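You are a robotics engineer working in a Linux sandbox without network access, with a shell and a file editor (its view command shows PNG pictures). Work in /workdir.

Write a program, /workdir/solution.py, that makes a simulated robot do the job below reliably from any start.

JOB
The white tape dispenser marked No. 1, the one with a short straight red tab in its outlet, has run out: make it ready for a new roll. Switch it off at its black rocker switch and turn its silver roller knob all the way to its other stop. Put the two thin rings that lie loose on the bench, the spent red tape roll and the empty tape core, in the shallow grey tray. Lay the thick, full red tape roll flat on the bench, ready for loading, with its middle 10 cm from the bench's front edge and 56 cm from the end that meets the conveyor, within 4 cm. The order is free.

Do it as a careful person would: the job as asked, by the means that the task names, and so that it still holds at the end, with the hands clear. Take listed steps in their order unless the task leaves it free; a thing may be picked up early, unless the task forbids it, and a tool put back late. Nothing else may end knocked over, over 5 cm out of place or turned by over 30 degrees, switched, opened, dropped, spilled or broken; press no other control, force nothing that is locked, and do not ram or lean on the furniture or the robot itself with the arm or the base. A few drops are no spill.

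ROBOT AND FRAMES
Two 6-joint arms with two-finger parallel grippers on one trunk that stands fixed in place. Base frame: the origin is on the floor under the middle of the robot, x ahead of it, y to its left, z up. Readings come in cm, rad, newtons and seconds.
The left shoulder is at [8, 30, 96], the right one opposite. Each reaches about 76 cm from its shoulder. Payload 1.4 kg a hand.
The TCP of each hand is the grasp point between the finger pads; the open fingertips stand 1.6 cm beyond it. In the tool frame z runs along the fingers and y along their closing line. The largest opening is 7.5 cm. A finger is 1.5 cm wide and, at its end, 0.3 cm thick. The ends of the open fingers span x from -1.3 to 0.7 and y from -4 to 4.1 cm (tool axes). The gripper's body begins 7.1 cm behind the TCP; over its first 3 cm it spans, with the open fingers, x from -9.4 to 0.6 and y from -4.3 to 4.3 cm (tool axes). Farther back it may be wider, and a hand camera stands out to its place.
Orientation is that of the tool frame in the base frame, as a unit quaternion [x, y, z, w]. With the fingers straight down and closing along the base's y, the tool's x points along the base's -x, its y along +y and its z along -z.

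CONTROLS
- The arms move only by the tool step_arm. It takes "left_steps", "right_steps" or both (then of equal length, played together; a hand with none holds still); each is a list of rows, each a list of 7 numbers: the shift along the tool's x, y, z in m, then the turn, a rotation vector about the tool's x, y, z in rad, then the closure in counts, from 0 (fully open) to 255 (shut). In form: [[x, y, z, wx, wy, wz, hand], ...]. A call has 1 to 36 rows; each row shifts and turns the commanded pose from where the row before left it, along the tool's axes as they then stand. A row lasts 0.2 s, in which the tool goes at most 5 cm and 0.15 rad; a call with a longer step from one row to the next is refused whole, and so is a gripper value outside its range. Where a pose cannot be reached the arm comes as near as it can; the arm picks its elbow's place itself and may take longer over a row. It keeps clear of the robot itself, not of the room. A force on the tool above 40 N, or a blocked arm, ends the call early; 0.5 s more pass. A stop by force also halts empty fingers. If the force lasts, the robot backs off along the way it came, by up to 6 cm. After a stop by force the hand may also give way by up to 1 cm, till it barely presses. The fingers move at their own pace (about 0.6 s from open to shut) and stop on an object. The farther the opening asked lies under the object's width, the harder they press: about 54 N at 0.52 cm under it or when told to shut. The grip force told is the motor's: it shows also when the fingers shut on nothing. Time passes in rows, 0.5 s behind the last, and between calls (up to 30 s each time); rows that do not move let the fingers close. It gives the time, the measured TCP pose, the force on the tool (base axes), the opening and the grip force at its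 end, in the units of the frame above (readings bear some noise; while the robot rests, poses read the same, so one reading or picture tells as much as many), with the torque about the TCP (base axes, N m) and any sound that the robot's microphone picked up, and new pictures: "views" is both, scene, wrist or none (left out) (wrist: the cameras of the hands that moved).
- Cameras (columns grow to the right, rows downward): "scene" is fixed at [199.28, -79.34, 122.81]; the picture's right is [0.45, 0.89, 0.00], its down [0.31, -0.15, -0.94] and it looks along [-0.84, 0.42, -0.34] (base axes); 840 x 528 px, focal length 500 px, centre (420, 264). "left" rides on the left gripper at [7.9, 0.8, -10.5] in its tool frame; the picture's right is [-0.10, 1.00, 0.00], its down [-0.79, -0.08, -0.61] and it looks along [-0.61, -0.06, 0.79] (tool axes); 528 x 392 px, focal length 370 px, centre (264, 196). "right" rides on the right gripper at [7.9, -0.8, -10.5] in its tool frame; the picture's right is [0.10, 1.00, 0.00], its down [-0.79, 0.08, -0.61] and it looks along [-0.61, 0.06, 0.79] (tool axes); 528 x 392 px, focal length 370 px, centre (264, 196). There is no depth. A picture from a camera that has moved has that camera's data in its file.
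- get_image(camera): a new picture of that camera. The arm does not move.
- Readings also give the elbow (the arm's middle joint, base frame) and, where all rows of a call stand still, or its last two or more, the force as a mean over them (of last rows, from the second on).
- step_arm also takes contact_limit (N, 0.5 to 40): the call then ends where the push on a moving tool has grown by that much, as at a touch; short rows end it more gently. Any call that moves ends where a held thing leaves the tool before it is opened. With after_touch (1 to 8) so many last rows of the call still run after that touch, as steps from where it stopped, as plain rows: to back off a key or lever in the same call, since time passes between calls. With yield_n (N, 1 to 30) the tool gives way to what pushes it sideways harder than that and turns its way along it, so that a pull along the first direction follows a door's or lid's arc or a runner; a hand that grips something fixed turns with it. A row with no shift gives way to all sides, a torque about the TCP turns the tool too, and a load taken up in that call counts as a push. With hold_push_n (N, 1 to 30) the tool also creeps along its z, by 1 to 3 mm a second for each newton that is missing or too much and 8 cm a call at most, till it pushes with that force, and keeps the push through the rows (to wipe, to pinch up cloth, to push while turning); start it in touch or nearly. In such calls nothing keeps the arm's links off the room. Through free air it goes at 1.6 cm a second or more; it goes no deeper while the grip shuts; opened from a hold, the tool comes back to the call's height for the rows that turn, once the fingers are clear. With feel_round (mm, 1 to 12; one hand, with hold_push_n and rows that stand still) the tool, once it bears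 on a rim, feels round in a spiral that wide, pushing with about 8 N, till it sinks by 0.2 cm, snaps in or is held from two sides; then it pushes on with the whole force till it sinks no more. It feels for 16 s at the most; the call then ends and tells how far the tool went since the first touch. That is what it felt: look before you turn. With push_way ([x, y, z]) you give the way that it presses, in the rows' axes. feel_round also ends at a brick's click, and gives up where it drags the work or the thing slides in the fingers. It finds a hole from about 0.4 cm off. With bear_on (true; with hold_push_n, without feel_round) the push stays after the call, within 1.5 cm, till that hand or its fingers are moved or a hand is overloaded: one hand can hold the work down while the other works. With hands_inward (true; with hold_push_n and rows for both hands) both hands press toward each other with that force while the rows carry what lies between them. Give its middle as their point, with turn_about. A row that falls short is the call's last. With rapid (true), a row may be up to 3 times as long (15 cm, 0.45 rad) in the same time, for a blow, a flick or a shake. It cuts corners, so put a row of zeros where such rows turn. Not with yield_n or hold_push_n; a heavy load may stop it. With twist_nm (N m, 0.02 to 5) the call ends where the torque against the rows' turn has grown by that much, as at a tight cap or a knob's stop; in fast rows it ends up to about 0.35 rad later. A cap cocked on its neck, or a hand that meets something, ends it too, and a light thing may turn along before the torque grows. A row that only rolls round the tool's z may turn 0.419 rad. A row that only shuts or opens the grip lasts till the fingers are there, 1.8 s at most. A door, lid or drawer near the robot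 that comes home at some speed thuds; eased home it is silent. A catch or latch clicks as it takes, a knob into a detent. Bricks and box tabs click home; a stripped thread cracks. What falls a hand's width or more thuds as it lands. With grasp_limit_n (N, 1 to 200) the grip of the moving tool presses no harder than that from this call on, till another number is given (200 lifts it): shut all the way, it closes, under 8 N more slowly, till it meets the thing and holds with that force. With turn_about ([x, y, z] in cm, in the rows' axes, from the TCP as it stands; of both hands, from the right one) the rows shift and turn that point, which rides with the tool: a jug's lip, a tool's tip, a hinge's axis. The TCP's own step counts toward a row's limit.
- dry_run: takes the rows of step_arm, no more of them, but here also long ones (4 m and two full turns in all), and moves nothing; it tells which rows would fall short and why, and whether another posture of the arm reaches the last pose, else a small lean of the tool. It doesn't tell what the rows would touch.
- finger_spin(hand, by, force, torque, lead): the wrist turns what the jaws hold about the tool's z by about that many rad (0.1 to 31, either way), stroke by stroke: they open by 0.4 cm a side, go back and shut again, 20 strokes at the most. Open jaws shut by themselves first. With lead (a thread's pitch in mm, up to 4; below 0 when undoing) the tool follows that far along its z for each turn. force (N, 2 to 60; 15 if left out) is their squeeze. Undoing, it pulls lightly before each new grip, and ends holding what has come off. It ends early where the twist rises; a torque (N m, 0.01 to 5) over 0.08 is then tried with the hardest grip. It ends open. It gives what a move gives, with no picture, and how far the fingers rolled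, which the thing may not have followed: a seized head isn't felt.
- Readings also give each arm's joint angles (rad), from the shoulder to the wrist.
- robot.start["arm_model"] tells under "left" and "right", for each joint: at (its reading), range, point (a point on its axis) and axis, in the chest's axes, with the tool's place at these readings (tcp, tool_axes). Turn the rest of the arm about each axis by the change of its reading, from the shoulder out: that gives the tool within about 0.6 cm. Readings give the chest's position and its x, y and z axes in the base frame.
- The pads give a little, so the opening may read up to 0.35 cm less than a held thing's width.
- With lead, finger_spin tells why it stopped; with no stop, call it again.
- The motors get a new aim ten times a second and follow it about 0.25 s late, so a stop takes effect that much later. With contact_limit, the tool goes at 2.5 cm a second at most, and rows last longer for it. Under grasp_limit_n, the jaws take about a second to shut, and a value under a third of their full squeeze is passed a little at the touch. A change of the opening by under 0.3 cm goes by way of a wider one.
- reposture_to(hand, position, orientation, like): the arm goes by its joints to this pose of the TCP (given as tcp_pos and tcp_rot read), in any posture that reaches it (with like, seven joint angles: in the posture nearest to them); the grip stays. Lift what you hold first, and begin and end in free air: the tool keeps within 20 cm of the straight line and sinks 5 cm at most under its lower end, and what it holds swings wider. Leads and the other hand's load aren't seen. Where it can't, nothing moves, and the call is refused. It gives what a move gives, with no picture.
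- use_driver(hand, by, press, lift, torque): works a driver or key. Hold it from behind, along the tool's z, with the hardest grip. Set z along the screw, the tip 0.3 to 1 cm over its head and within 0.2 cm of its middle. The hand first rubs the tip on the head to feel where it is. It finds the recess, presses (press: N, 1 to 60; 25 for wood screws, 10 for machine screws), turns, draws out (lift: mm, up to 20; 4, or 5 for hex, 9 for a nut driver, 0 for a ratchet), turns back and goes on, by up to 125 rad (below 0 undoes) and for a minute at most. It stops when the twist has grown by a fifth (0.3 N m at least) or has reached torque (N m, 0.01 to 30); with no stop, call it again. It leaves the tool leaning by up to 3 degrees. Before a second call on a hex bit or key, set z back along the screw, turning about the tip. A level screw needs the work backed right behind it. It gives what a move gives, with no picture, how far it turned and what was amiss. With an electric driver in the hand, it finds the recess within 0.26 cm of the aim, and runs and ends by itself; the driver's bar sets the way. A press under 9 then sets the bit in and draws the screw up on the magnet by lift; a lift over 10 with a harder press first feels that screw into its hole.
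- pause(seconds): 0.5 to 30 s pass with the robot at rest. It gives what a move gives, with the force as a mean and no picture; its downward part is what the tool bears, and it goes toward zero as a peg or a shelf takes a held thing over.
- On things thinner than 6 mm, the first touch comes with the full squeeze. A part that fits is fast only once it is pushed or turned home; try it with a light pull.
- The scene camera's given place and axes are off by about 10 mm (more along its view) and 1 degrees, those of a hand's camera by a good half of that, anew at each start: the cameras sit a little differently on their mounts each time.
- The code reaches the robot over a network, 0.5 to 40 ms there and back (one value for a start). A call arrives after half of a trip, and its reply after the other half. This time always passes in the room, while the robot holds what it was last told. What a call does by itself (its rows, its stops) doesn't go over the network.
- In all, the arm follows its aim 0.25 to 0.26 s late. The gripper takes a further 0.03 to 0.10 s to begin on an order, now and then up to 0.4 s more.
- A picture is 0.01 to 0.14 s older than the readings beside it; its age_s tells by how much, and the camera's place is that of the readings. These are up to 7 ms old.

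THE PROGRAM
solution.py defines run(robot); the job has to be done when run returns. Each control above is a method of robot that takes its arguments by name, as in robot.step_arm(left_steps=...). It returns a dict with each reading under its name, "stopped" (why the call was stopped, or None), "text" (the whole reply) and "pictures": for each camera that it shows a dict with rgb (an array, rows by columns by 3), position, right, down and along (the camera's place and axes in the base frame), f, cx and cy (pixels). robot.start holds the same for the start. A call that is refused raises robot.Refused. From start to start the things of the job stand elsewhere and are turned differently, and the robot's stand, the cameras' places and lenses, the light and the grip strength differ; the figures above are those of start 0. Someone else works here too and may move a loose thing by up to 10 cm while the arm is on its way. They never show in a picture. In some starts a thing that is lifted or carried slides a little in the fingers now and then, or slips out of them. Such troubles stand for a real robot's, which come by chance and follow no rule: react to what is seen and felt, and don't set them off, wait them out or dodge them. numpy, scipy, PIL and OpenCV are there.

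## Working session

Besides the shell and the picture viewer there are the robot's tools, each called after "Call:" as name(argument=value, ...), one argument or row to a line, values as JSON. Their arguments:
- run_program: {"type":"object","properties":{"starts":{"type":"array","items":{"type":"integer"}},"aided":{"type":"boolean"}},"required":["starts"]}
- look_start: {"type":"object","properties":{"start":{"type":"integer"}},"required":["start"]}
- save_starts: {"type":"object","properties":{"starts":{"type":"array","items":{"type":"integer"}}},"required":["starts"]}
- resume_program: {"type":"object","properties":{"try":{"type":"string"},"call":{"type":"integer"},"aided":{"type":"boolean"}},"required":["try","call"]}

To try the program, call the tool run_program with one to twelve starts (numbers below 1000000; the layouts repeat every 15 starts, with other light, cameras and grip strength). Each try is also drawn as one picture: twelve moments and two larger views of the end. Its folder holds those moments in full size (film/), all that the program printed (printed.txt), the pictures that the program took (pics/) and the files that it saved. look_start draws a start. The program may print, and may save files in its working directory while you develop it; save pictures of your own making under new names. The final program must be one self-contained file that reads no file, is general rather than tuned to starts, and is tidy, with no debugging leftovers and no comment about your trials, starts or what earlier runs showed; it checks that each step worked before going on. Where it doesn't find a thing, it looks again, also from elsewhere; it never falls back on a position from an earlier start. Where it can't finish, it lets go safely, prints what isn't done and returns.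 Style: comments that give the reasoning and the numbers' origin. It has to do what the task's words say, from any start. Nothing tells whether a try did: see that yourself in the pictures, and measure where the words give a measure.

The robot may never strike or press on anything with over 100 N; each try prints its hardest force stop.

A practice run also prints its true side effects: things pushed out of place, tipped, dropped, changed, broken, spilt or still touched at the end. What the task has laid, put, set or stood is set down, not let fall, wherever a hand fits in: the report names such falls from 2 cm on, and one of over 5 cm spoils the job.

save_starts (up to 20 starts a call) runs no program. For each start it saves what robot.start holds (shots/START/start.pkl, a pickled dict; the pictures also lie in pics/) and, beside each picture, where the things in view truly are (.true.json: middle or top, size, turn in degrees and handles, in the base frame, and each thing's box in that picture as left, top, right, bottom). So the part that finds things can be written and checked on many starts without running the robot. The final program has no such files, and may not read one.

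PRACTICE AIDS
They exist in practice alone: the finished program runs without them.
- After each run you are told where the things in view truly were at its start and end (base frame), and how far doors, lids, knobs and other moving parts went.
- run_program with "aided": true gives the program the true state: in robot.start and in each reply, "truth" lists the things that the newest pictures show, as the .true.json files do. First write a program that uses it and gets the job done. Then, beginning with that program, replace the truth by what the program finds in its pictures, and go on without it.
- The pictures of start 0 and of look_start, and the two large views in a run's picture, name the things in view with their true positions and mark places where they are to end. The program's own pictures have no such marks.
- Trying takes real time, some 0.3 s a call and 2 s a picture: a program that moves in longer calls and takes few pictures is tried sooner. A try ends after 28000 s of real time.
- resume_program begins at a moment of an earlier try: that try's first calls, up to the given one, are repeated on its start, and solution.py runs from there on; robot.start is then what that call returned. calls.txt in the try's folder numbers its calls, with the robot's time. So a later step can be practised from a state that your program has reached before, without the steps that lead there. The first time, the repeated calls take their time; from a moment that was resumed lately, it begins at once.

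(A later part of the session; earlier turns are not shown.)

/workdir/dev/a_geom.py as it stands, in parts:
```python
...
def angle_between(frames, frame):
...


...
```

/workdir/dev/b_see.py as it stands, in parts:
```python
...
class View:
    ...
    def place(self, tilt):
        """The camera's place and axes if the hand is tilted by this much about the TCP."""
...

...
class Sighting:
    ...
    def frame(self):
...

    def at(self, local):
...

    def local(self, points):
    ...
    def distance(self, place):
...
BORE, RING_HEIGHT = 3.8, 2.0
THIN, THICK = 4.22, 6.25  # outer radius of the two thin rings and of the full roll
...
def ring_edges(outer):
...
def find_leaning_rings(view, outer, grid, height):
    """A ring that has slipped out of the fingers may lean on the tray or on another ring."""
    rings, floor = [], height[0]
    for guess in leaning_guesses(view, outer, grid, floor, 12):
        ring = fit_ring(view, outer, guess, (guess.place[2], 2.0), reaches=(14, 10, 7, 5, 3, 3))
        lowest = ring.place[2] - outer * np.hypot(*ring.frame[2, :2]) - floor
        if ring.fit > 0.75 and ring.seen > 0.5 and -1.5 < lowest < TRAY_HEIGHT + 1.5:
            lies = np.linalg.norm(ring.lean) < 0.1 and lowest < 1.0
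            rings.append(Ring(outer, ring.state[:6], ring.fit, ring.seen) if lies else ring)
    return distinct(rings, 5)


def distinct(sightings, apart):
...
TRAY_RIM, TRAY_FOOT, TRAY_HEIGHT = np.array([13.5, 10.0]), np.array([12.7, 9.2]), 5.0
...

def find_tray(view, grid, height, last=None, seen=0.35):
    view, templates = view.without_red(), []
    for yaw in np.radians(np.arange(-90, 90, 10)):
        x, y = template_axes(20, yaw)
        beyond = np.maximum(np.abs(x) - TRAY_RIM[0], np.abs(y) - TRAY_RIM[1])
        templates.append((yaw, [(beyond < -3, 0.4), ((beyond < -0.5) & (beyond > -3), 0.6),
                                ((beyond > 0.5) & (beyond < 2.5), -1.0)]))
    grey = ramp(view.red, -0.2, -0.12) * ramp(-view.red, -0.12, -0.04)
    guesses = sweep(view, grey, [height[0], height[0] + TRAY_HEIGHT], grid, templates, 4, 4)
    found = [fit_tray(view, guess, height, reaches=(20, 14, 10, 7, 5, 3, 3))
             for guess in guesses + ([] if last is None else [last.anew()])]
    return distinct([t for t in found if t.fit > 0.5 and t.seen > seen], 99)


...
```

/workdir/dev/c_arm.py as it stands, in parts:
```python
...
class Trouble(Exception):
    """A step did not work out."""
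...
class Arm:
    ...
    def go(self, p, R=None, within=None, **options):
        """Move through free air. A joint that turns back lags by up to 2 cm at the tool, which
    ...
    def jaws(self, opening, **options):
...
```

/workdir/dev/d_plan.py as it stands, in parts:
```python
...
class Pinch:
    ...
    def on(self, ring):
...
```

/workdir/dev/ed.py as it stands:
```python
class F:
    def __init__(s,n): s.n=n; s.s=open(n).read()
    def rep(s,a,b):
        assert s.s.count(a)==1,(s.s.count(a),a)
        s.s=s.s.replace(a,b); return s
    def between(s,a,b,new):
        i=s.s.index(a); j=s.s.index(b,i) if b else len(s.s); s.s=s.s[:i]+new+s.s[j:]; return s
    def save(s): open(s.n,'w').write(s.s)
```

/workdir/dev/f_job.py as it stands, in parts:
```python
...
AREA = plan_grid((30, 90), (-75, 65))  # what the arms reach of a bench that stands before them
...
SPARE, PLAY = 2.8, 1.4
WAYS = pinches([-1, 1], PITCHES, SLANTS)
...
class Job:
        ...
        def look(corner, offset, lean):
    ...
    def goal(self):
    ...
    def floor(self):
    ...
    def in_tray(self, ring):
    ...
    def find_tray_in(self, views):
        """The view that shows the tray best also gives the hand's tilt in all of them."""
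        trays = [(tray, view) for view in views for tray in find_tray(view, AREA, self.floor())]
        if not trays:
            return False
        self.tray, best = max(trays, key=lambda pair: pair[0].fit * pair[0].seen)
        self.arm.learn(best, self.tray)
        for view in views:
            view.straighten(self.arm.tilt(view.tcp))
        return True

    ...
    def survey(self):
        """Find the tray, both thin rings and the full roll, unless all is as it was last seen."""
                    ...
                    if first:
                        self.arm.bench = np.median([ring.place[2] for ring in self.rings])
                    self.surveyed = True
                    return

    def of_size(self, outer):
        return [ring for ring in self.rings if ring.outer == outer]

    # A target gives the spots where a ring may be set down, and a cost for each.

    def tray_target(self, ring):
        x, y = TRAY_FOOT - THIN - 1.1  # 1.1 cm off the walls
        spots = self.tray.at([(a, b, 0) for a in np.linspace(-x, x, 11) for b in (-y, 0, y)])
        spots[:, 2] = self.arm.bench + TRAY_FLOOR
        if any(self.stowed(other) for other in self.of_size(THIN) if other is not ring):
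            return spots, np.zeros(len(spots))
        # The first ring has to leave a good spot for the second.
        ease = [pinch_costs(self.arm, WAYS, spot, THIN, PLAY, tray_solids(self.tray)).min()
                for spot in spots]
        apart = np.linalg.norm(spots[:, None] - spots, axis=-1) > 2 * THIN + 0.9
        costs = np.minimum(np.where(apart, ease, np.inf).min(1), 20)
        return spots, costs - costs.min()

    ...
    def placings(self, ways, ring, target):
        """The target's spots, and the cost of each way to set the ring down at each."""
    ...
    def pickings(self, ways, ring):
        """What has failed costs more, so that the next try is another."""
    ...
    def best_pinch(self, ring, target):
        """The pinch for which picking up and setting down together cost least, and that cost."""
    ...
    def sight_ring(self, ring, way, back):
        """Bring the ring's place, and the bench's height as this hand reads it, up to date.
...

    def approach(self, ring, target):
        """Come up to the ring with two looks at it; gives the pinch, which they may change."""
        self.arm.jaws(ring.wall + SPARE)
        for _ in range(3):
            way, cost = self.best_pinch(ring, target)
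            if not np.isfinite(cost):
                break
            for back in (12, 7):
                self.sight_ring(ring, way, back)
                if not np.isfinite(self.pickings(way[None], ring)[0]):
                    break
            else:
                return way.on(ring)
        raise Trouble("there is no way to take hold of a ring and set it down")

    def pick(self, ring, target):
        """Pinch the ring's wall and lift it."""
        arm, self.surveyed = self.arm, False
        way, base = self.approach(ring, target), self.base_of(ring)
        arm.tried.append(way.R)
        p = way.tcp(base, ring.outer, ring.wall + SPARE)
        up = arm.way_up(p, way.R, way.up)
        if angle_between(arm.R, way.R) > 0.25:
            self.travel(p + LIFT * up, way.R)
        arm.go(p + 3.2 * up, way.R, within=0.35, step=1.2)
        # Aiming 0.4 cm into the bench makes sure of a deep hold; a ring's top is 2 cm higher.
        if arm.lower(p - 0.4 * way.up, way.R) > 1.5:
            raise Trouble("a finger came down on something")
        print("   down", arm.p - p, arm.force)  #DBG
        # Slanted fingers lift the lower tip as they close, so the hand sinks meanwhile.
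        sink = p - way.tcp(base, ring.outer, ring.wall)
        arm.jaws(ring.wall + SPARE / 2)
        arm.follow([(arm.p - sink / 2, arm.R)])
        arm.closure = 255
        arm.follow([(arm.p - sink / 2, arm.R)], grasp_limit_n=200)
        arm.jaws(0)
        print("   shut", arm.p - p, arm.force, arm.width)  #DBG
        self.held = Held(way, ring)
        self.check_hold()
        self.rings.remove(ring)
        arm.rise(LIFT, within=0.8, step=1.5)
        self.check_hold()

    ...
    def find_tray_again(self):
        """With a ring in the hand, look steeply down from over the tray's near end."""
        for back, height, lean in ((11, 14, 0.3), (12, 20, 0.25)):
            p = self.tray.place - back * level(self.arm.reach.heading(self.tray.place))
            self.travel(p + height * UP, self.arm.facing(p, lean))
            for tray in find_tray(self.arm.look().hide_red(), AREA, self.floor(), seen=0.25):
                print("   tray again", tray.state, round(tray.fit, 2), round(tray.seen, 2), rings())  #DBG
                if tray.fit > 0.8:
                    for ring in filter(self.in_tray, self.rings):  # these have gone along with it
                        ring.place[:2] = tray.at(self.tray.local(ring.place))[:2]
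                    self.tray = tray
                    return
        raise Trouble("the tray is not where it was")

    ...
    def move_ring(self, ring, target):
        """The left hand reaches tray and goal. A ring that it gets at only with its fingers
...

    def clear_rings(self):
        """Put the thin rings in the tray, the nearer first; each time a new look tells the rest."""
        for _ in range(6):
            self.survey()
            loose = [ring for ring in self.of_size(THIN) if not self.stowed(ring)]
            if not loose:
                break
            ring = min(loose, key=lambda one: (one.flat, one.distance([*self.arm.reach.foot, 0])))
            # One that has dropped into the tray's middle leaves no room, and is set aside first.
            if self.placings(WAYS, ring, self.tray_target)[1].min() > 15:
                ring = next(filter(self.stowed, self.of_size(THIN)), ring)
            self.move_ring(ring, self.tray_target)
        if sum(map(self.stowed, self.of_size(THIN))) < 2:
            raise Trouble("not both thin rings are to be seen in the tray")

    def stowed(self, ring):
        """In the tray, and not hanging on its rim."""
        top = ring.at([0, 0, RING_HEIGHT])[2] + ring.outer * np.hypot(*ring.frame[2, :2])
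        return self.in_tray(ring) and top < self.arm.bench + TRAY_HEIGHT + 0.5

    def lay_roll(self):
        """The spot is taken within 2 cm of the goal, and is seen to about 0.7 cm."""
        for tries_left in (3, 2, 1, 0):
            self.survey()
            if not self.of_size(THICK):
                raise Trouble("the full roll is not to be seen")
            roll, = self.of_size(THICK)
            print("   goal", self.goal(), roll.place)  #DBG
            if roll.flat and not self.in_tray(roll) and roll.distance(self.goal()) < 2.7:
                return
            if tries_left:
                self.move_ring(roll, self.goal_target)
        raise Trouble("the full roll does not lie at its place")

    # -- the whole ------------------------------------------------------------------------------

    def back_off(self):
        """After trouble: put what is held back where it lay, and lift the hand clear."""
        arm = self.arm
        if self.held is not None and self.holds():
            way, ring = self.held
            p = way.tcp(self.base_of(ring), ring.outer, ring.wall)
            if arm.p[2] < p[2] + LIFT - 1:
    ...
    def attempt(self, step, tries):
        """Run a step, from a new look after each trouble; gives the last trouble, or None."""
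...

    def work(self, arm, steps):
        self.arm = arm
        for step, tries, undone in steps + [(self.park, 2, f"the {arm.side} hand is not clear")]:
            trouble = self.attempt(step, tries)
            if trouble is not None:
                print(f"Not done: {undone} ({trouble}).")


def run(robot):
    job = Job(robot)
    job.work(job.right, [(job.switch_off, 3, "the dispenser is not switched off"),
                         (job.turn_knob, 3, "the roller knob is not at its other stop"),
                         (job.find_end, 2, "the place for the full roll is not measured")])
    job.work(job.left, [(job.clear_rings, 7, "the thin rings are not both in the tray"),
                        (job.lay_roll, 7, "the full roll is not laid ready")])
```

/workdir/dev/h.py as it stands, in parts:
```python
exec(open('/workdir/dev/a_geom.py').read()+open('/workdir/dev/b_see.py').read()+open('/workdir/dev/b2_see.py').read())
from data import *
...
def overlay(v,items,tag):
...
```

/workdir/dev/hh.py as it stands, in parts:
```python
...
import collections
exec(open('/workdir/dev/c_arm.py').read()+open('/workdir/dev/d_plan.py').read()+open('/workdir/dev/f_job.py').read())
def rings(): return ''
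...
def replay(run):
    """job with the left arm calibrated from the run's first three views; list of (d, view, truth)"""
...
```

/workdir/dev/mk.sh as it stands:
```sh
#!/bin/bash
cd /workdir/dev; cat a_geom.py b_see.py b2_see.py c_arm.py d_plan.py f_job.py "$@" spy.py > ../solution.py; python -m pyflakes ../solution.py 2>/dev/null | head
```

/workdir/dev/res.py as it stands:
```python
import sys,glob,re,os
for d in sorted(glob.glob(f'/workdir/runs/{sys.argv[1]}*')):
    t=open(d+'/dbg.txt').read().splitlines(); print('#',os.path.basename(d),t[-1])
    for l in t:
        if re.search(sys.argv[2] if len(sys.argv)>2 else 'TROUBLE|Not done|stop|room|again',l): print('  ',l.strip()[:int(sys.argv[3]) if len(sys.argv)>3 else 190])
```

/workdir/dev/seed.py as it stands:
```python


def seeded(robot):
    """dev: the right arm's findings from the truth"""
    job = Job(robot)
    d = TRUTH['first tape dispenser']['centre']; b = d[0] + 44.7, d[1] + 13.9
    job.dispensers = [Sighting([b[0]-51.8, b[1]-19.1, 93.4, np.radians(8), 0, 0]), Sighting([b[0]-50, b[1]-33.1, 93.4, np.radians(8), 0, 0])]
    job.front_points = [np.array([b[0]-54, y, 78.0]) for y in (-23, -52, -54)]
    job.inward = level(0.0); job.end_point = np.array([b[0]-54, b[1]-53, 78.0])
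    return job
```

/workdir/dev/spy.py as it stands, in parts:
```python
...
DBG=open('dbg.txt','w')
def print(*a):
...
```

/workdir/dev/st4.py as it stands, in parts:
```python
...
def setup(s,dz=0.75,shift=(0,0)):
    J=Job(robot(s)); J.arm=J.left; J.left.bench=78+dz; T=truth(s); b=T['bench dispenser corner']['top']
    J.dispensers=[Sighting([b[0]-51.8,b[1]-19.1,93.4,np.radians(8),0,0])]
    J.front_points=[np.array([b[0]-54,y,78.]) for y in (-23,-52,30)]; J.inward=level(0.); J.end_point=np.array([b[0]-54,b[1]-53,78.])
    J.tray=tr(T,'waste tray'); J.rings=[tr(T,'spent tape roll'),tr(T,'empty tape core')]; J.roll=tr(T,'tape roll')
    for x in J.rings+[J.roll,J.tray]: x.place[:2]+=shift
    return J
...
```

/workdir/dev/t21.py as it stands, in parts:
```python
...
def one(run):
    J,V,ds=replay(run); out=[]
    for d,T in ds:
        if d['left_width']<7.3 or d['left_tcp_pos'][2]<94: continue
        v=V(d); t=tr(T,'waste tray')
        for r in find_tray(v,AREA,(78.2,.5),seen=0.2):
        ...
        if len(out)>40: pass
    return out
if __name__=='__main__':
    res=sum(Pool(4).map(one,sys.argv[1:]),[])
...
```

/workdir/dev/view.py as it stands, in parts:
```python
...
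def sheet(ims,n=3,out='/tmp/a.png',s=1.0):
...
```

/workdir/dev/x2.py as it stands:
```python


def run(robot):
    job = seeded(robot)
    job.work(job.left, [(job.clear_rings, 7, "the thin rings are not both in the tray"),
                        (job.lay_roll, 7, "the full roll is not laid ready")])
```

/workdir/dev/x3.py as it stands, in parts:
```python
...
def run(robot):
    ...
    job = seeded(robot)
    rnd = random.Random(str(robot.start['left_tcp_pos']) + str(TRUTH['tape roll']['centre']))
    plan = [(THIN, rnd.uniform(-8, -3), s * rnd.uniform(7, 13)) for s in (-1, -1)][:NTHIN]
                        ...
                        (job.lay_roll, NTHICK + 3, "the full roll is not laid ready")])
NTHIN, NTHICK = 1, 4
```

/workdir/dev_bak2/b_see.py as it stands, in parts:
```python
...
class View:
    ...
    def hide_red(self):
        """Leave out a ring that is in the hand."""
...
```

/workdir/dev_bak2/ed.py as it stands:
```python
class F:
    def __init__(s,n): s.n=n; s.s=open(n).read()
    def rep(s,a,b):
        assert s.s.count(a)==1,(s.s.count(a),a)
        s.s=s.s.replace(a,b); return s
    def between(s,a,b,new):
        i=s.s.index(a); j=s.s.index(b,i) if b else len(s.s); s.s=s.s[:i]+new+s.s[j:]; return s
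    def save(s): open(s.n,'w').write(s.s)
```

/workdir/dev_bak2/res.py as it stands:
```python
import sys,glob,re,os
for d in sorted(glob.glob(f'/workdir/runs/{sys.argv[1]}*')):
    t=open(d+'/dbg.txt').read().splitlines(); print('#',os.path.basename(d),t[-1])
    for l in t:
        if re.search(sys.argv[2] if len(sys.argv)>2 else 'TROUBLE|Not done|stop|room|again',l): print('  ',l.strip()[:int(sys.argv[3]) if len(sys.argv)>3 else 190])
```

```bash
cd /workdir/dev; python - <<'E'
from ed import F
f=F('b_see.py')
f.between('def find_tray(view','    view, templates =','''def find_tray(view, grid, height, last=None, seen=0.4):
    """A corner alone fits crosswise too, so a tray that was seen before may not have turned far."""
''')
f.rep('''    return distinct([t for t in found if t.fit > 0.5 and t.seen > seen], 99)''','''    return distinct([t for t in found if t.fit > 0.82 and t.seen > seen
                     and (last is None or abs(np.cos(t.yaw - last.yaw)) > 0.7)], 99)''')
f.save()
f=F('f_job.py')
f.rep('''        trays = [(tray, view) for view in views for tray in find_tray(view, AREA, self.floor())]
''','''        trays = [(tray, view) for view in views
                 for tray in find_tray(view, AREA, self.floor(), self.tray)]
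''')
f.between('''            for tray in find_tray(self.arm.look().hide_red()''','''        raise Trouble("the tray is not where''','''            for tray in find_tray(self.arm.look(), AREA, self.floor(), self.tray, seen=0.25):
                print("   tray again", tray.state, round(tray.fit, 2), round(tray.seen, 2), rings())  #DBG
                for ring in filter(self.in_tray, self.rings):  # these have gone along with it
                    ring.place[:2] = tray.at(self.tray.local(ring.place))[:2]
                self.tray = tray
                return
''')
f.save()
E
cat > t22.py <<'E'
from hh import *
import sys
from multiprocessing import Pool
def one(a):
    run,lo,hi=a
    J,V,ds=replay(run); out=[]; ims=[]
    for d,T in ds:
        i=int(''.join(c for c in d['tag'] if c.isdigit()))
        if d['left_width']<7.3 or d['left_tcp_pos'][2]<94 or not lo<=i<=hi: continue
        v=V(d); v.tray=J.tray; items=[]; t0=time.time()
        for outer,names in ((THIN,('spent tape roll','empty tape core')),(THICK,('tape roll',))):
            for r in find_leaning_rings(v,outer,AREA,(78.2,.5)):
                c=r.at([0,0,1]); n=min(names,key=lambda n:np.linalg.norm(c-T[n]['centre']))
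                e=np.linalg.norm(c-T[n]['centre']); a=np.degrees(np.linalg.norm(r.lean)); ta=min(T[n]['tilt'],180-T[n]['tilt'])
                items.append((r,ring_edges(outer)))
                if ta>3 or e>2 or a>5: out.append(f"{run} {d['tag']} {n[:5]} err {e:.1f} lean {a:.0f}/{ta} {r.fit:.2f}/{r.seen:.2f} {time.time()-t0:.1f}s"+(' BAD '+str(c) if e>2 or abs(a-ta)>10 else ''))
        ims.append(overlay(v,items,d['tag']))
    return out,ims
if __name__=='__main__':
    res=Pool(2).map(one,[('016_start19',30,47),('016_start19',210,228),('016_start16',30,37),('016_start16',168,177),('016_start16',245,284),('015_start19',30,40),('014_start19',30,40)])
    print('\n'.join(sum([r[0] for r in res],[]))); sheet(res[0][1],4,s=.75)
E
OMP_NUM_THREADS=1 timeout 560 python t22.py
```

```text
016_start19 34clea spent err 0.9 lean 90/90 0.79/1.00 1.7s
016_start19 38clea spent err 0.9 lean 90/90 0.78/1.00 1.3s
016_start19 212lay_ tape  err 1.3 lean 15/14 0.92/0.79 3.0s
016_start19 214lay_ tape  err 0.8 lean 16/14 0.89/1.00 3.3s
016_start19 216lay_ tape  err 0.4 lean 16/14 0.95/1.00 4.2s
016_start19 218lay_ spent err 0.9 lean 90/90 0.75/1.00 1.5s
016_start19 218lay_ tape  err 0.7 lean 16/14 0.89/1.00 3.0s
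016_start16 32clea spent err 0.5 lean 47/47 0.92/0.98 2.1s
016_start16 34clea spent err 0.8 lean 47/47 0.90/0.99 2.1s
016_start16 36clea spent err 0.9 lean 48/47 0.95/1.00 2.8s
016_start16 172lay_ tape  err 0.5 lean 16/16 0.93/0.53 4.0s
016_start16 174lay_ tape  err 0.5 lean 17/16 0.90/0.92 4.2s
016_start16 255lay_ tape  err 0.8 lean 23/23 0.76/0.95 3.9s
016_start16 283lay_ tape  err 0.8 lean 27/27 0.87/1.00 8.2s
015_start19 37clea spent err 1.2 lean 53/53 0.95/0.96 2.2s
015_start19 39clea spent err 0.8 lean 53/53 0.91/0.97 2.0s
```

```bash
cd /workdir/dev; python - <<'E'
from ed import F
f=F('b_see.py')
f.rep('if ring.fit > 0.75 and ring.seen > 0.5 and -1.5','if ring.fit > 0.7 and ring.seen > 0.5 and -1.5')
f.save()
f=F('f_job.py')
f.between('    def approach(self, ring, target):','    def pick(self','''    def approach(self, ring, target):
        """Come up to the ring with two looks at it, or more if they change the pinch."""
        self.arm.jaws(ring.wall + SPARE)
        way, cost = self.best_pinch(ring, target)
        for back in (12, 7, 7, 7):
            if not np.isfinite(cost):
                break
            self.sight_ring(ring, way, back)
            way = way.on(ring)
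            if back == 12 or not np.isfinite(self.pickings(way[None], ring)[0]):
                way, cost = self.best_pinch(ring, target)
            if back == 7 and angle_between(way.R, self.arm.R) < 0.5:
                break
        if not np.isfinite(cost):
            raise Trouble("there is no way to take hold of a ring and set it down")
        return way

''')
f.rep('if any(self.stowed(other) for other in self.of_size(THIN) if other is not ring):','if self.others_in_tray(ring):')
f.rep('''    # A target gives the spots''','''    def others_in_tray(self, ring):
        return [other for other in self.of_size(THIN) if other is not ring and self.in_tray(other)]

    # A target gives the spots''')
f.between('    def clear_rings(self):','    # -- the whole','''    def clear_rings(self):
        """Put the thin rings in the tray, the handier first; each time a new look tells the rest."""
        for _ in range(6):
            self.survey()
            loose = [ring for ring in self.of_size(THIN) if not self.stowed(ring)]
            if not loose:
                break
            ring = min(loose, key=lambda one: self.pickings(WAYS, one).min())
            # One that has dropped into the tray's middle leaves no room, and is set aside first.
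            if self.placings(WAYS, ring, self.tray_target)[1].min() > 15:
                ring, *_ = self.others_in_tray(ring) + [ring]
            self.move_ring(ring, self.tray_target)
        if sum(map(self.stowed, self.of_size(THIN))) < 2:
            raise Trouble("not both thin rings are to be seen in the tray")

    def stowed(self, ring):
        """In the tray; one that stands up over the rim is laid flat if the hand gets at it."""
        top = ring.at([0, 0, RING_HEIGHT])[2] + ring.outer * np.hypot(*ring.frame[2, :2])
        return self.in_tray(ring) and (top < self.arm.bench + TRAY_HEIGHT + 0.5
                                       or self.pickings(WAYS, ring).min() > 12)

    def find_roll(self):
        self.survey()
        if not self.of_size(THICK):
            raise Trouble("the full roll is not to be seen")
        return self.of_size(THICK)[0]

    def lay_roll(self):
        """The spot is taken within 2 cm of the goal, and is seen to about 0.7 cm."""
        for _ in range(3):
            self.move_ring(self.find_roll(), self.goal_target)
            roll = self.find_roll()
            print("   goal", self.goal(), roll.place)  #DBG
            if roll.flat and not self.in_tray(roll) and roll.distance(self.goal()) < 2.7:
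                return
        raise Trouble("the full roll does not lie at its place")

''')
f.between('    def work(self, arm, steps):',None,'''    def work(self, arm, steps):
        """Gives for each step the trouble that it ended with, or None."""
        self.arm = arm
        steps = steps + [(self.park, 2, f"taking the {arm.side} hand clear")]
        return {name: self.attempt(step, tries) for step, tries, name in steps}


def run(robot):
    job = Job(robot)
    rings = "putting the thin rings in the tray"
    ends = job.work(job.right, [(job.switch_off, 3, "switching the dispenser off"),
                                (job.turn_knob, 3, "turning the roller knob"),
                                (job.find_end, 2, "measuring the place for the full roll")])
    # The thin rings lie where the full roll is to go. A last look makes sure they are still in.
    ends.update(job.work(job.left, [(job.clear_rings, 6, rings),
                                    (job.lay_roll, 6, "laying the full roll ready"),
                                    (job.clear_rings, 2, rings)]))
    for name, trouble in ends.items():
        if trouble is not None:
            print(f"Not done: {name} ({trouble}).")
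''')
f.rep('''    rings = "putting the thin rings in the tray"''','''    stowing = "putting the thin rings in the tray"''')
f.rep('(job.clear_rings, 6, rings)','(job.clear_rings, 6, stowing)').rep('(job.clear_rings, 2, rings)','(job.clear_rings, 2, stowing)')
f.save()
f=F('x3.py')
f.between('    job.work(job.left','NTHIN, NTHICK =','''    print("Not done?", job.work(job.left, [(job.clear_rings, NTHIN + 3, "thin"), (job.lay_roll, NTHICK + 3, "roll"), (job.clear_rings, 2, "thin")]))
''').rep('NTHIN, NTHICK = 1, 4','NTHIN, NTHICK = 2, 3').save()
F('x2.py').between('    job.work',None,'''    print("Not done?", job.work(job.left, [(job.clear_rings, 6, "thin"), (job.lay_roll, 6, "roll"), (job.clear_rings, 2, "thin")]))
''').save()
E
./mk.sh seed.py x3.py
```

```text
(no output)
```

Call:
run_program(
  starts=[17,20],
  aided=true,
)

```text
start 17: the program ran to its end; ended at 458 s after 251 calls; force stops 0; side effects: none; picture: runs/017_start17/film.png
truly, at the start (base frame, cm): first dispenser roller knob middle [50.8, -20.3, 94.6], turned to 70.0 degrees (shut -70.0, open 70.0); spent tape roll middle [54.5, -4.0, 79.0], turned -90.0 degrees; waste tray middle [65.0, 14.0, 80.5], turned -90.0 degrees; empty tape core middle [65.0, -4.0, 79.0], turned -90.0 degrees; tape roll middle [54.3, 39.9, 79.0], turned 97.0 degrees; bench dispenser corner top [103.0, -7.0, 78.0], turned -90.0 degrees; short tape strip middle [47.5, -34.9, 78.8], its own corners [[55.5, -32.9, 74.6], [55.7, -34.9, 74.6], [51.0, -35.5, 86.0], [50.8, -33.5, 86.0]], 56% lying open; second dispenser roller knob middle [52.6, -34.3, 94.6], turned to 70.0 degrees (shut -70.0, open 70.0); first tape dispenser middle [58.3, -20.9, 85.7], turned -82.0 degrees; second tape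 dispenser middle [60.1, -34.9, 85.7], turned -82.0 degrees; first dispenser mode switch middle [64.8, -24.3, 93.9], turned to -7.0 degrees (shut -7.0, open 7.0); cable clip box middle [76.5, 35.4, 86.4], turned -89.0 degrees; cable clip box middle [76.5, 35.6, 83.2], turned -91.0 degrees; second dispenser mode switch middle [66.6, -38.3, 93.9], turned to -7.0 degrees (shut -7.0, open 7.0); cloudy plastic tub middle [76.5, 35.5, 83.5], turned -90.0 degrees; first dispenser reel hub middle [66.5, -18.8, 91.0], turned to 0.0 degrees (shut 0.0, open 360.0)
truly, at the end (base frame, cm): first dispenser roller knob middle [50.8, -20.3, 94.6], turned to 70.0 degrees (shut -70.0, open 70.0); spent tape roll middle [71.6, 17.6, 79.4], turned -6.0 degrees; waste tray middle [64.8, 13.8, 80.5], turned -90.0 degrees; empty tape core middle [58.2, 18.7, 79.4], turned -55.0 degrees; tape roll middle [59.3, -2.9, 79.0], turned 98.0 degrees; bench dispenser corner top [103.0, -7.0, 78.0], turned -90.0 degrees; tape tab middle [46.1, -20.9, 85.9], its own corners [[43.0, -20.3, 85.6], [43.3, -22.3, 85.6], [49.2, -21.5, 86.0], [48.9, -19.5, 86.0]], 100% lying open; short tape strip middle [47.5, -34.9, 78.8], its own corners [[55.5, -32.9, 74.6], [55.7, -34.9, 74.6], [51.0, -35.5, 86.0], [50.8, -33.5, 86.0]], 56% lying open; second dispenser roller knob middle [52.6, -34.3, 94.6], turned to 70.0 degrees (shut -70.0, open 70.0); first dispenser tab length key middle [55.6, -25.5, 93.6], slid to -0.0 (shut 0.0, open 0.2); tape scrap middle [50.5, -44.9, 78.0], its own corners [[48.3, -43.5, 78.1], [47.9, -45.2, 78.1], [52.7, -46.3, 78.0], [53.1, -44.5, 78.0]], 100% lying open; first dispenser short length key middle [57.5, -25.2, 93.6], slid to -0.0 (shut 0.0, open 0.2); first tape dispenser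 middle [58.3, -20.9, 85.7], turned -82.0 degrees; first dispenser long length key middle [59.4, -25.0, 93.6], slid to -0.0 (shut 0.0, open 0.2); tape scrap middle [50.1, -49.6, 78.0], its own corners [[48.4, -49.1, 78.0], [48.9, -51.0, 78.0], [51.9, -50.1, 78.0], [51.3, -48.2, 78.0]], 100% lying open; second tape dispenser middle [60.1, -34.9, 85.7], turned -82.0 degrees
truly, parts that move: first dispenser roller knob turns from -70 (shut) to 70 (open) degrees: 70 at the start, 70 to 70 on the way, 70 at the end; second dispenser roller knob turns from -70 (shut) to 70 (open) degrees: 70 at the start, 70 to 70 on the way, 70 at the end; first dispenser mode switch turns from -7 (shut) to 7 (open) degrees: -7 at the start, -7 to -7 on the way, -7 at the end; second dispenser mode switch turns from -7 (shut) to 7 (open) degrees: -7 at the start, -7 to -7 on the way, -7 at the end; first dispenser reel hub turns from 0 (shut) to 360 (open) degrees: 0 at the start, 0 to 0 on the way, 0 at the end; second dispenser reel hub turns from 0 (shut) to 360 (open) degrees: 0.1 at the start, 0.1 to 0.1 on the way, 0.1 at the end; first dispenser tab length key slides from 0 (shut) to 2 (open) mm: -0 at the start, -0 to -0 on the way, -0 at the end; first dispenser short length key slides from 0 (shut) to 2 (open) mm: -0 at the start, -0 to -0 on the way, -0 at the end
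Not done? {'thin': None, 'roll': None, 'taking the left hand clear': None}
calls 252 time 458.4 real 413 cpu 149

start 20: the program ran to its end; ended at 376 s after 213 calls; force stops 0; side effects: none; picture: runs/017_start20/film.png
truly, at the start (base frame, cm): first dispenser roller knob middle [50.8, -20.3, 94.6], turned to 70.0 degrees (shut -70.0, open 70.0); spent tape roll middle [53.0, -3.4, 79.0], turned 73.0 degrees; waste tray middle [65.0, 14.0, 80.5], turned -90.0 degrees; empty tape core middle [65.0, -4.0, 79.0], turned -90.0 degrees; tape roll middle [55.6, 33.9, 79.0], turned 88.0 degrees; bench dispenser corner top [103.0, -7.0, 78.0], turned -90.0 degrees; tape tab middle [46.1, -20.9, 85.9], its own corners [[43.0, -20.3, 85.6], [43.3, -22.3, 85.6], [49.2, -21.5, 86.0], [48.9, -19.5, 86.0]], 100% lying open; short tape strip middle [47.5, -34.9, 78.8], its own corners [[55.5, -32.9, 74.6], [55.7, -34.9, 74.6], [51.0, -35.5, 86.0], [50.8, -33.5, 86.0]], 56% lying open; second dispenser roller knob middle [52.6, -34.3, 94.6], turned to 70.0 degrees (shut -70.0, open 70.0); first tape dispenser middle [58.3, -20.9, 85.7], turned -82.0 degrees; tape scrap middle [50.1, -49.6, 78.0], its own corners [[48.4, -49.1, 78.0], [48.9, -51.0, 78.0], [51.9, -50.1, 78.0], [51.3, -48.2, 78.0]], 100% lying open; second tape dispenser middle [60.1, -34.9, 85.7], turned -82.0 degrees; first dispenser mode switch middle [64.8, -24.3, 93.9], turned to -7.0 degrees (shut -7.0, open 7.0); cable clip box middle [76.5, 35.4, 86.4], turned -89.0 degrees; second dispenser mode switch middle [66.6, -38.3, 93.9], turned to -7.0 degrees (shut -7.0, open 7.0); first dispenser reel hub middle [66.5, -18.8, 91.0], turned to 0.0 degrees (shut 0.0, open 360.0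)
truly, at the end (base frame, cm): first dispenser roller knob middle [50.8, -20.3, 94.6], turned to 70.0 degrees (shut -70.0, open 70.0); spent tape roll middle [62.1, 15.2, 79.4], turned -133.0 degrees; waste tray middle [64.9, 14.0, 80.5], turned -90.0 degrees; empty tape core middle [71.6, 14.8, 79.4], turned -4.0 degrees; tape roll middle [59.0, -3.6, 79.0], turned 107.0 degrees; bench dispenser corner top [103.0, -7.0, 78.0], turned -90.0 degrees; tape tab middle [46.1, -20.9, 85.9], its own corners [[43.0, -20.3, 85.6], [43.3, -22.3, 85.6], [49.2, -21.5, 86.0], [48.9, -19.5, 86.0]], 100% lying open; short tape strip middle [47.5, -34.9, 78.8], its own corners [[55.5, -32.9, 74.6], [55.7, -34.9, 74.6], [51.0, -35.5, 86.0], [50.8, -33.5, 86.0]], 56% lying open; second dispenser roller knob middle [52.6, -34.3, 94.6], turned to 70.0 degrees (shut -70.0, open 70.0); first dispenser tab length key middle [55.6, -25.5, 93.6], slid to -0.0 (shut 0.0, open 0.2); tape scrap middle [50.5, -44.9, 78.0], its own corners [[48.3, -43.5, 78.1], [47.9, -45.2, 78.1], [52.7, -46.3, 78.0], [53.1, -44.5, 78.0]], 100% lying open; first dispenser short length key middle [57.5, -25.2, 93.6], slid to -0.0 (shut 0.0, open 0.2); first tape dispenser middle [58.3, -20.9, 85.7], turned -82.0 degrees; first dispenser long length key middle [59.4, -25.0, 93.6], slid to -0.0 (shut 0.0, open 0.2); tape scrap middle [50.1, -49.6, 78.0], its own corners [[48.4, -49.1, 78.0], [48.9, -51.0, 78.0], [51.9, -50.1, 78.0], [51.3, -48.2, 78.0]], 100% lying open; second tape dispenser middle [60.1, -34.9, 85.7], turned -82.0 degrees
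truly, parts that move: first dispenser roller knob turns from -70 (shut) to 70 (open) degrees: 70 at the start, 70 to 70 on the way, 70 at the end; second dispenser roller knob turns from -70 (shut) to 70 (open) degrees: 70 at the start, 70 to 70 on the way, 70 at the end; first dispenser mode switch turns from -7 (shut) to 7 (open) degrees: -7 at the start, -7 to -7 on the way, -7 at the end; second dispenser mode switch turns from -7 (shut) to 7 (open) degrees: -7 at the start, -7 to -7 on the way, -7 at the end; first dispenser reel hub turns from 0 (shut) to 360 (open) degrees: 0 at the start, 0 to 0 on the way, 0 at the end; second dispenser reel hub turns from 0 (shut) to 360 (open) degrees: 0.1 at the start, 0.1 to 0.1 on the way, 0.1 at the end; first dispenser power switch turns from -7 (shut) to 7 (open) degrees: 7 at the start, 7 to 7 on the way, 7 at the end; first dispenser tab length key slides from 0 (shut) to 2 (open) mm: -0 at the start, -0 to -0 on the way, -0 at the end
Not done? {'thin': None, 'roll': None, 'taking the left hand clear': None}
calls 214 time 376.0 real 335 cpu 112
```

```bash
cd /workdir/dev; python res.py 017 'TROUBLE [^d]|DROP|Not done|stop|pinch|goal' 175
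```

```text
# 017_start17 calls 252 time 458.4 real 413 cpu 149
   pinch left 0.0 0.6 [f-1 p30 a200 s0]
   pinch left 0.0 0.6 [f-1 p30 a210 s0]
   DROP -7.087261199617668 -12.127768844071987 [f-1 p30 a240 s0] #27 spen[57.3, -7.9, 79.0]180 empt[65.0, -4.0, 79.0]0 tape[54.3, 39.9, 79.0]0 wast[65.0, 14.0, 80.5]0
   pinch left 0.3 0.8 [f1 p30 a90 s7]
   pinch left 0.2 0.9 [f1 p40 a90 s0]
   DROP -6.004575745598413 -7.217991792241106 [f1 p40 a70 s0] #54 spen[58.8, 7.1, 81.9]139 empt[65.0, -4.0, 79.0]0 tape[54.3, 39.9, 79.0]0 wast[65.0, 14.0, 80.5]0
   pinch left 3.4 4.0 [f-1 p30 a170 s21]
   pinch left 2.6 3.2 [f-1 p30 a170 s21]
   pinch left 6.9 9.7 [f-1 p20 a230 s28]
   pinch left 4.3 6.9 [f-1 p40 a230 s14]
   pinch left 0.2 1.2 [f-1 p40 a280 s0]
   pinch left 0.2 1.2 [f-1 p40 a280 s0]
   DROP -5.113097139281215 13.638811664263843 [f-1 p40 a260 s0] #151 spen[71.6, 17.6, 79.4]180 empt[60.4, 17.1, 79.4]0 tape[59.9, 29.7, 81.4]24 wast[64.8, 13.7, 80.5]0
   pinch left 0.1 1.8 [f-1 p30 a210 s0]
   pinch left 0.2 1.8 [f-1 p30 a210 s0]
   DROP -3.522459030101856 -8.674105714275882 [f-1 p30 a230 s0] #181 spen[71.6, 17.6, 79.4]180 empt[60.4, 18.8, 79.6]3 tape[61.1, 8.6, 81.9]25 wast[64.8, 13.7, 80.5]0
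   pinch left 0.9 2.3 [f-1 p40 a250 s7]
   pinch left 0.6 2.0 [f-1 p40 a250 s7]
   DROP -5.186691794306033 8.425858276451127 [f-1 p40 a260 s0] #209 spen[71.6, 17.6, 79.4]180 empt[58.4, 18.6, 79.4]0 tape[59.9, 14.9, 81.0]15 wast[64.8, 13.8, 80.5]0
   pinch left 2.7 4.1 [f-1 p40 a240 s0]
   pinch left 2.3 3.8 [f-1 p40 a240 s0]
   goal [59.03 -4.01 79.34] [58.42 -4.18 79.81]
   Not done? {'thin': None, 'roll': None, 'taking the left hand clear': None}
# 017_start20 calls 214 time 376.0 real 335 cpu 112
   pinch left 0.0 0.9 [f-1 p30 a230 s0]
   pinch left 0.0 0.9 [f-1 p30 a230 s0]
   DROP -6.720181783508732 -7.300681599923004 [f-1 p30 a240 s0] #26 spen[62.1, 14.6, 79.4]180 empt[65.0, -4.0, 79.0]0 tape[55.6, 33.9, 79.0]0 wast[65.0, 14.0, 80.5]0
   pinch left 4.0 8.2 [f-1 p40 a190 s21]
   pinch left 4.1 8.2 [f-1 p40 a190 s21]
   DROP -4.395364770500172 -7.934135264954867 [f-1 p40 a240 s0] #53 spen[62.1, 14.6, 79.4]180 empt[62.6, 6.7, 82.0]45 tape[55.6, 33.9, 79.0]0 wast[65.0, 14.0, 80.5]0
   pinch left 0.8 4.9 [f1 p40 a150 s0]
   pinch left 0.8 4.9 [f1 p40 a150 s0]
   pinch left 0.2 0.4 [f-1 p40 a230 s0]
   pinch left 0.2 0.4 [f-1 p40 a240 s0]
   DROP -3.1707104837795046 7.97300014350248 [f-1 p40 a260 s0] #114 spen[62.2, 15.1, 79.4]180 empt[71.8, 14.8, 79.4]0 tape[62.2, 19.8, 82.8]17 wast[65.1, 14.0, 80.5]0
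   pinch left 0.0 0.2 [f-1 p40 a260 s0]
   pinch left 0.0 0.2 [f-1 p40 a250 s0]
   DROP -5.616042298754179 -3.3540406244354286 [f-1 p40 a250 s0] #142 spen[62.2, 15.1, 79.4]180 empt[71.8, 14.8, 79.4]0 tape[58.9, 11.1, 80.9]14 wast[65.1, 14.0, 80.5]0
   pinch left 0.0 4.1 [f1 p30 a80 s0]
   pinch left 0.0 4.1 [f1 p30 a80 s0]
   DROP -3.70249096168092 6.035069411108282 [f1 p30 a90 s0] #170 spen[61.9, 15.1, 79.4]180 empt[71.6, 14.8, 79.4]0 tape[61.9, 18.5, 82.6]15 wast[64.9, 14.0, 80.5]0
   pinch left 0.0 0.2 [f-1 p40 a250 s0]
   pinch left 0.0 0.2 [f-1 p40 a250 s0]
   goal [59.   -4.   78.03] [59.07 -3.63 78.72]
   Not done? {'thin': None, 'roll': None, 'taking the left hand clear': None}
```

```bash
cd /workdir/dev
cat > head.py <<'E'
"""Make tape dispenser No. 1 ready for a new roll.

The right hand finds the dispenser by its short tab, presses its rocker to "O", turns its knob to
the other stop and measures the bench's corner. The left hand then puts the two thin rings in the
tray and lays the full roll at its place. All things are found in the hand cameras' pictures, and
each step is checked by a new look; after any trouble the hand backs off and looks again.

Lengths are in cm and angles in rad, in the base frame unless it is said otherwise.
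"""
E
cat > final.sh <<'E'
#!/bin/bash
cd /workdir/dev; cat head.py a_geom.py b_see.py b2_see.py c_arm.py d_plan.py f_job.py | grep -v '#DBG$' > ${1:-../solution.py}
python -m pyflakes ${1:-../solution.py} 2>/dev/null; python -m py_compile ${1:-../solution.py}; awk 'length>100{print FILENAME": "FNR": "length}' ${1:-../solution.py}; grep -n "print" ${1:-../solution.py}; wc -l ${1:-../solution.py}
E
chmod +x final.sh; ./final.sh /tmp/final.py; ./mk.sh
```

```text
/tmp/final.py: 481: 101
/tmp/final.py: 625: 101
/tmp/final.py: 1158: 101
/tmp/final.py: 1454: 101
/tmp/final.py: 1619: 101
1702:            print(f"Not done: {name} ({trouble}).")
1702 /tmp/final.py
```

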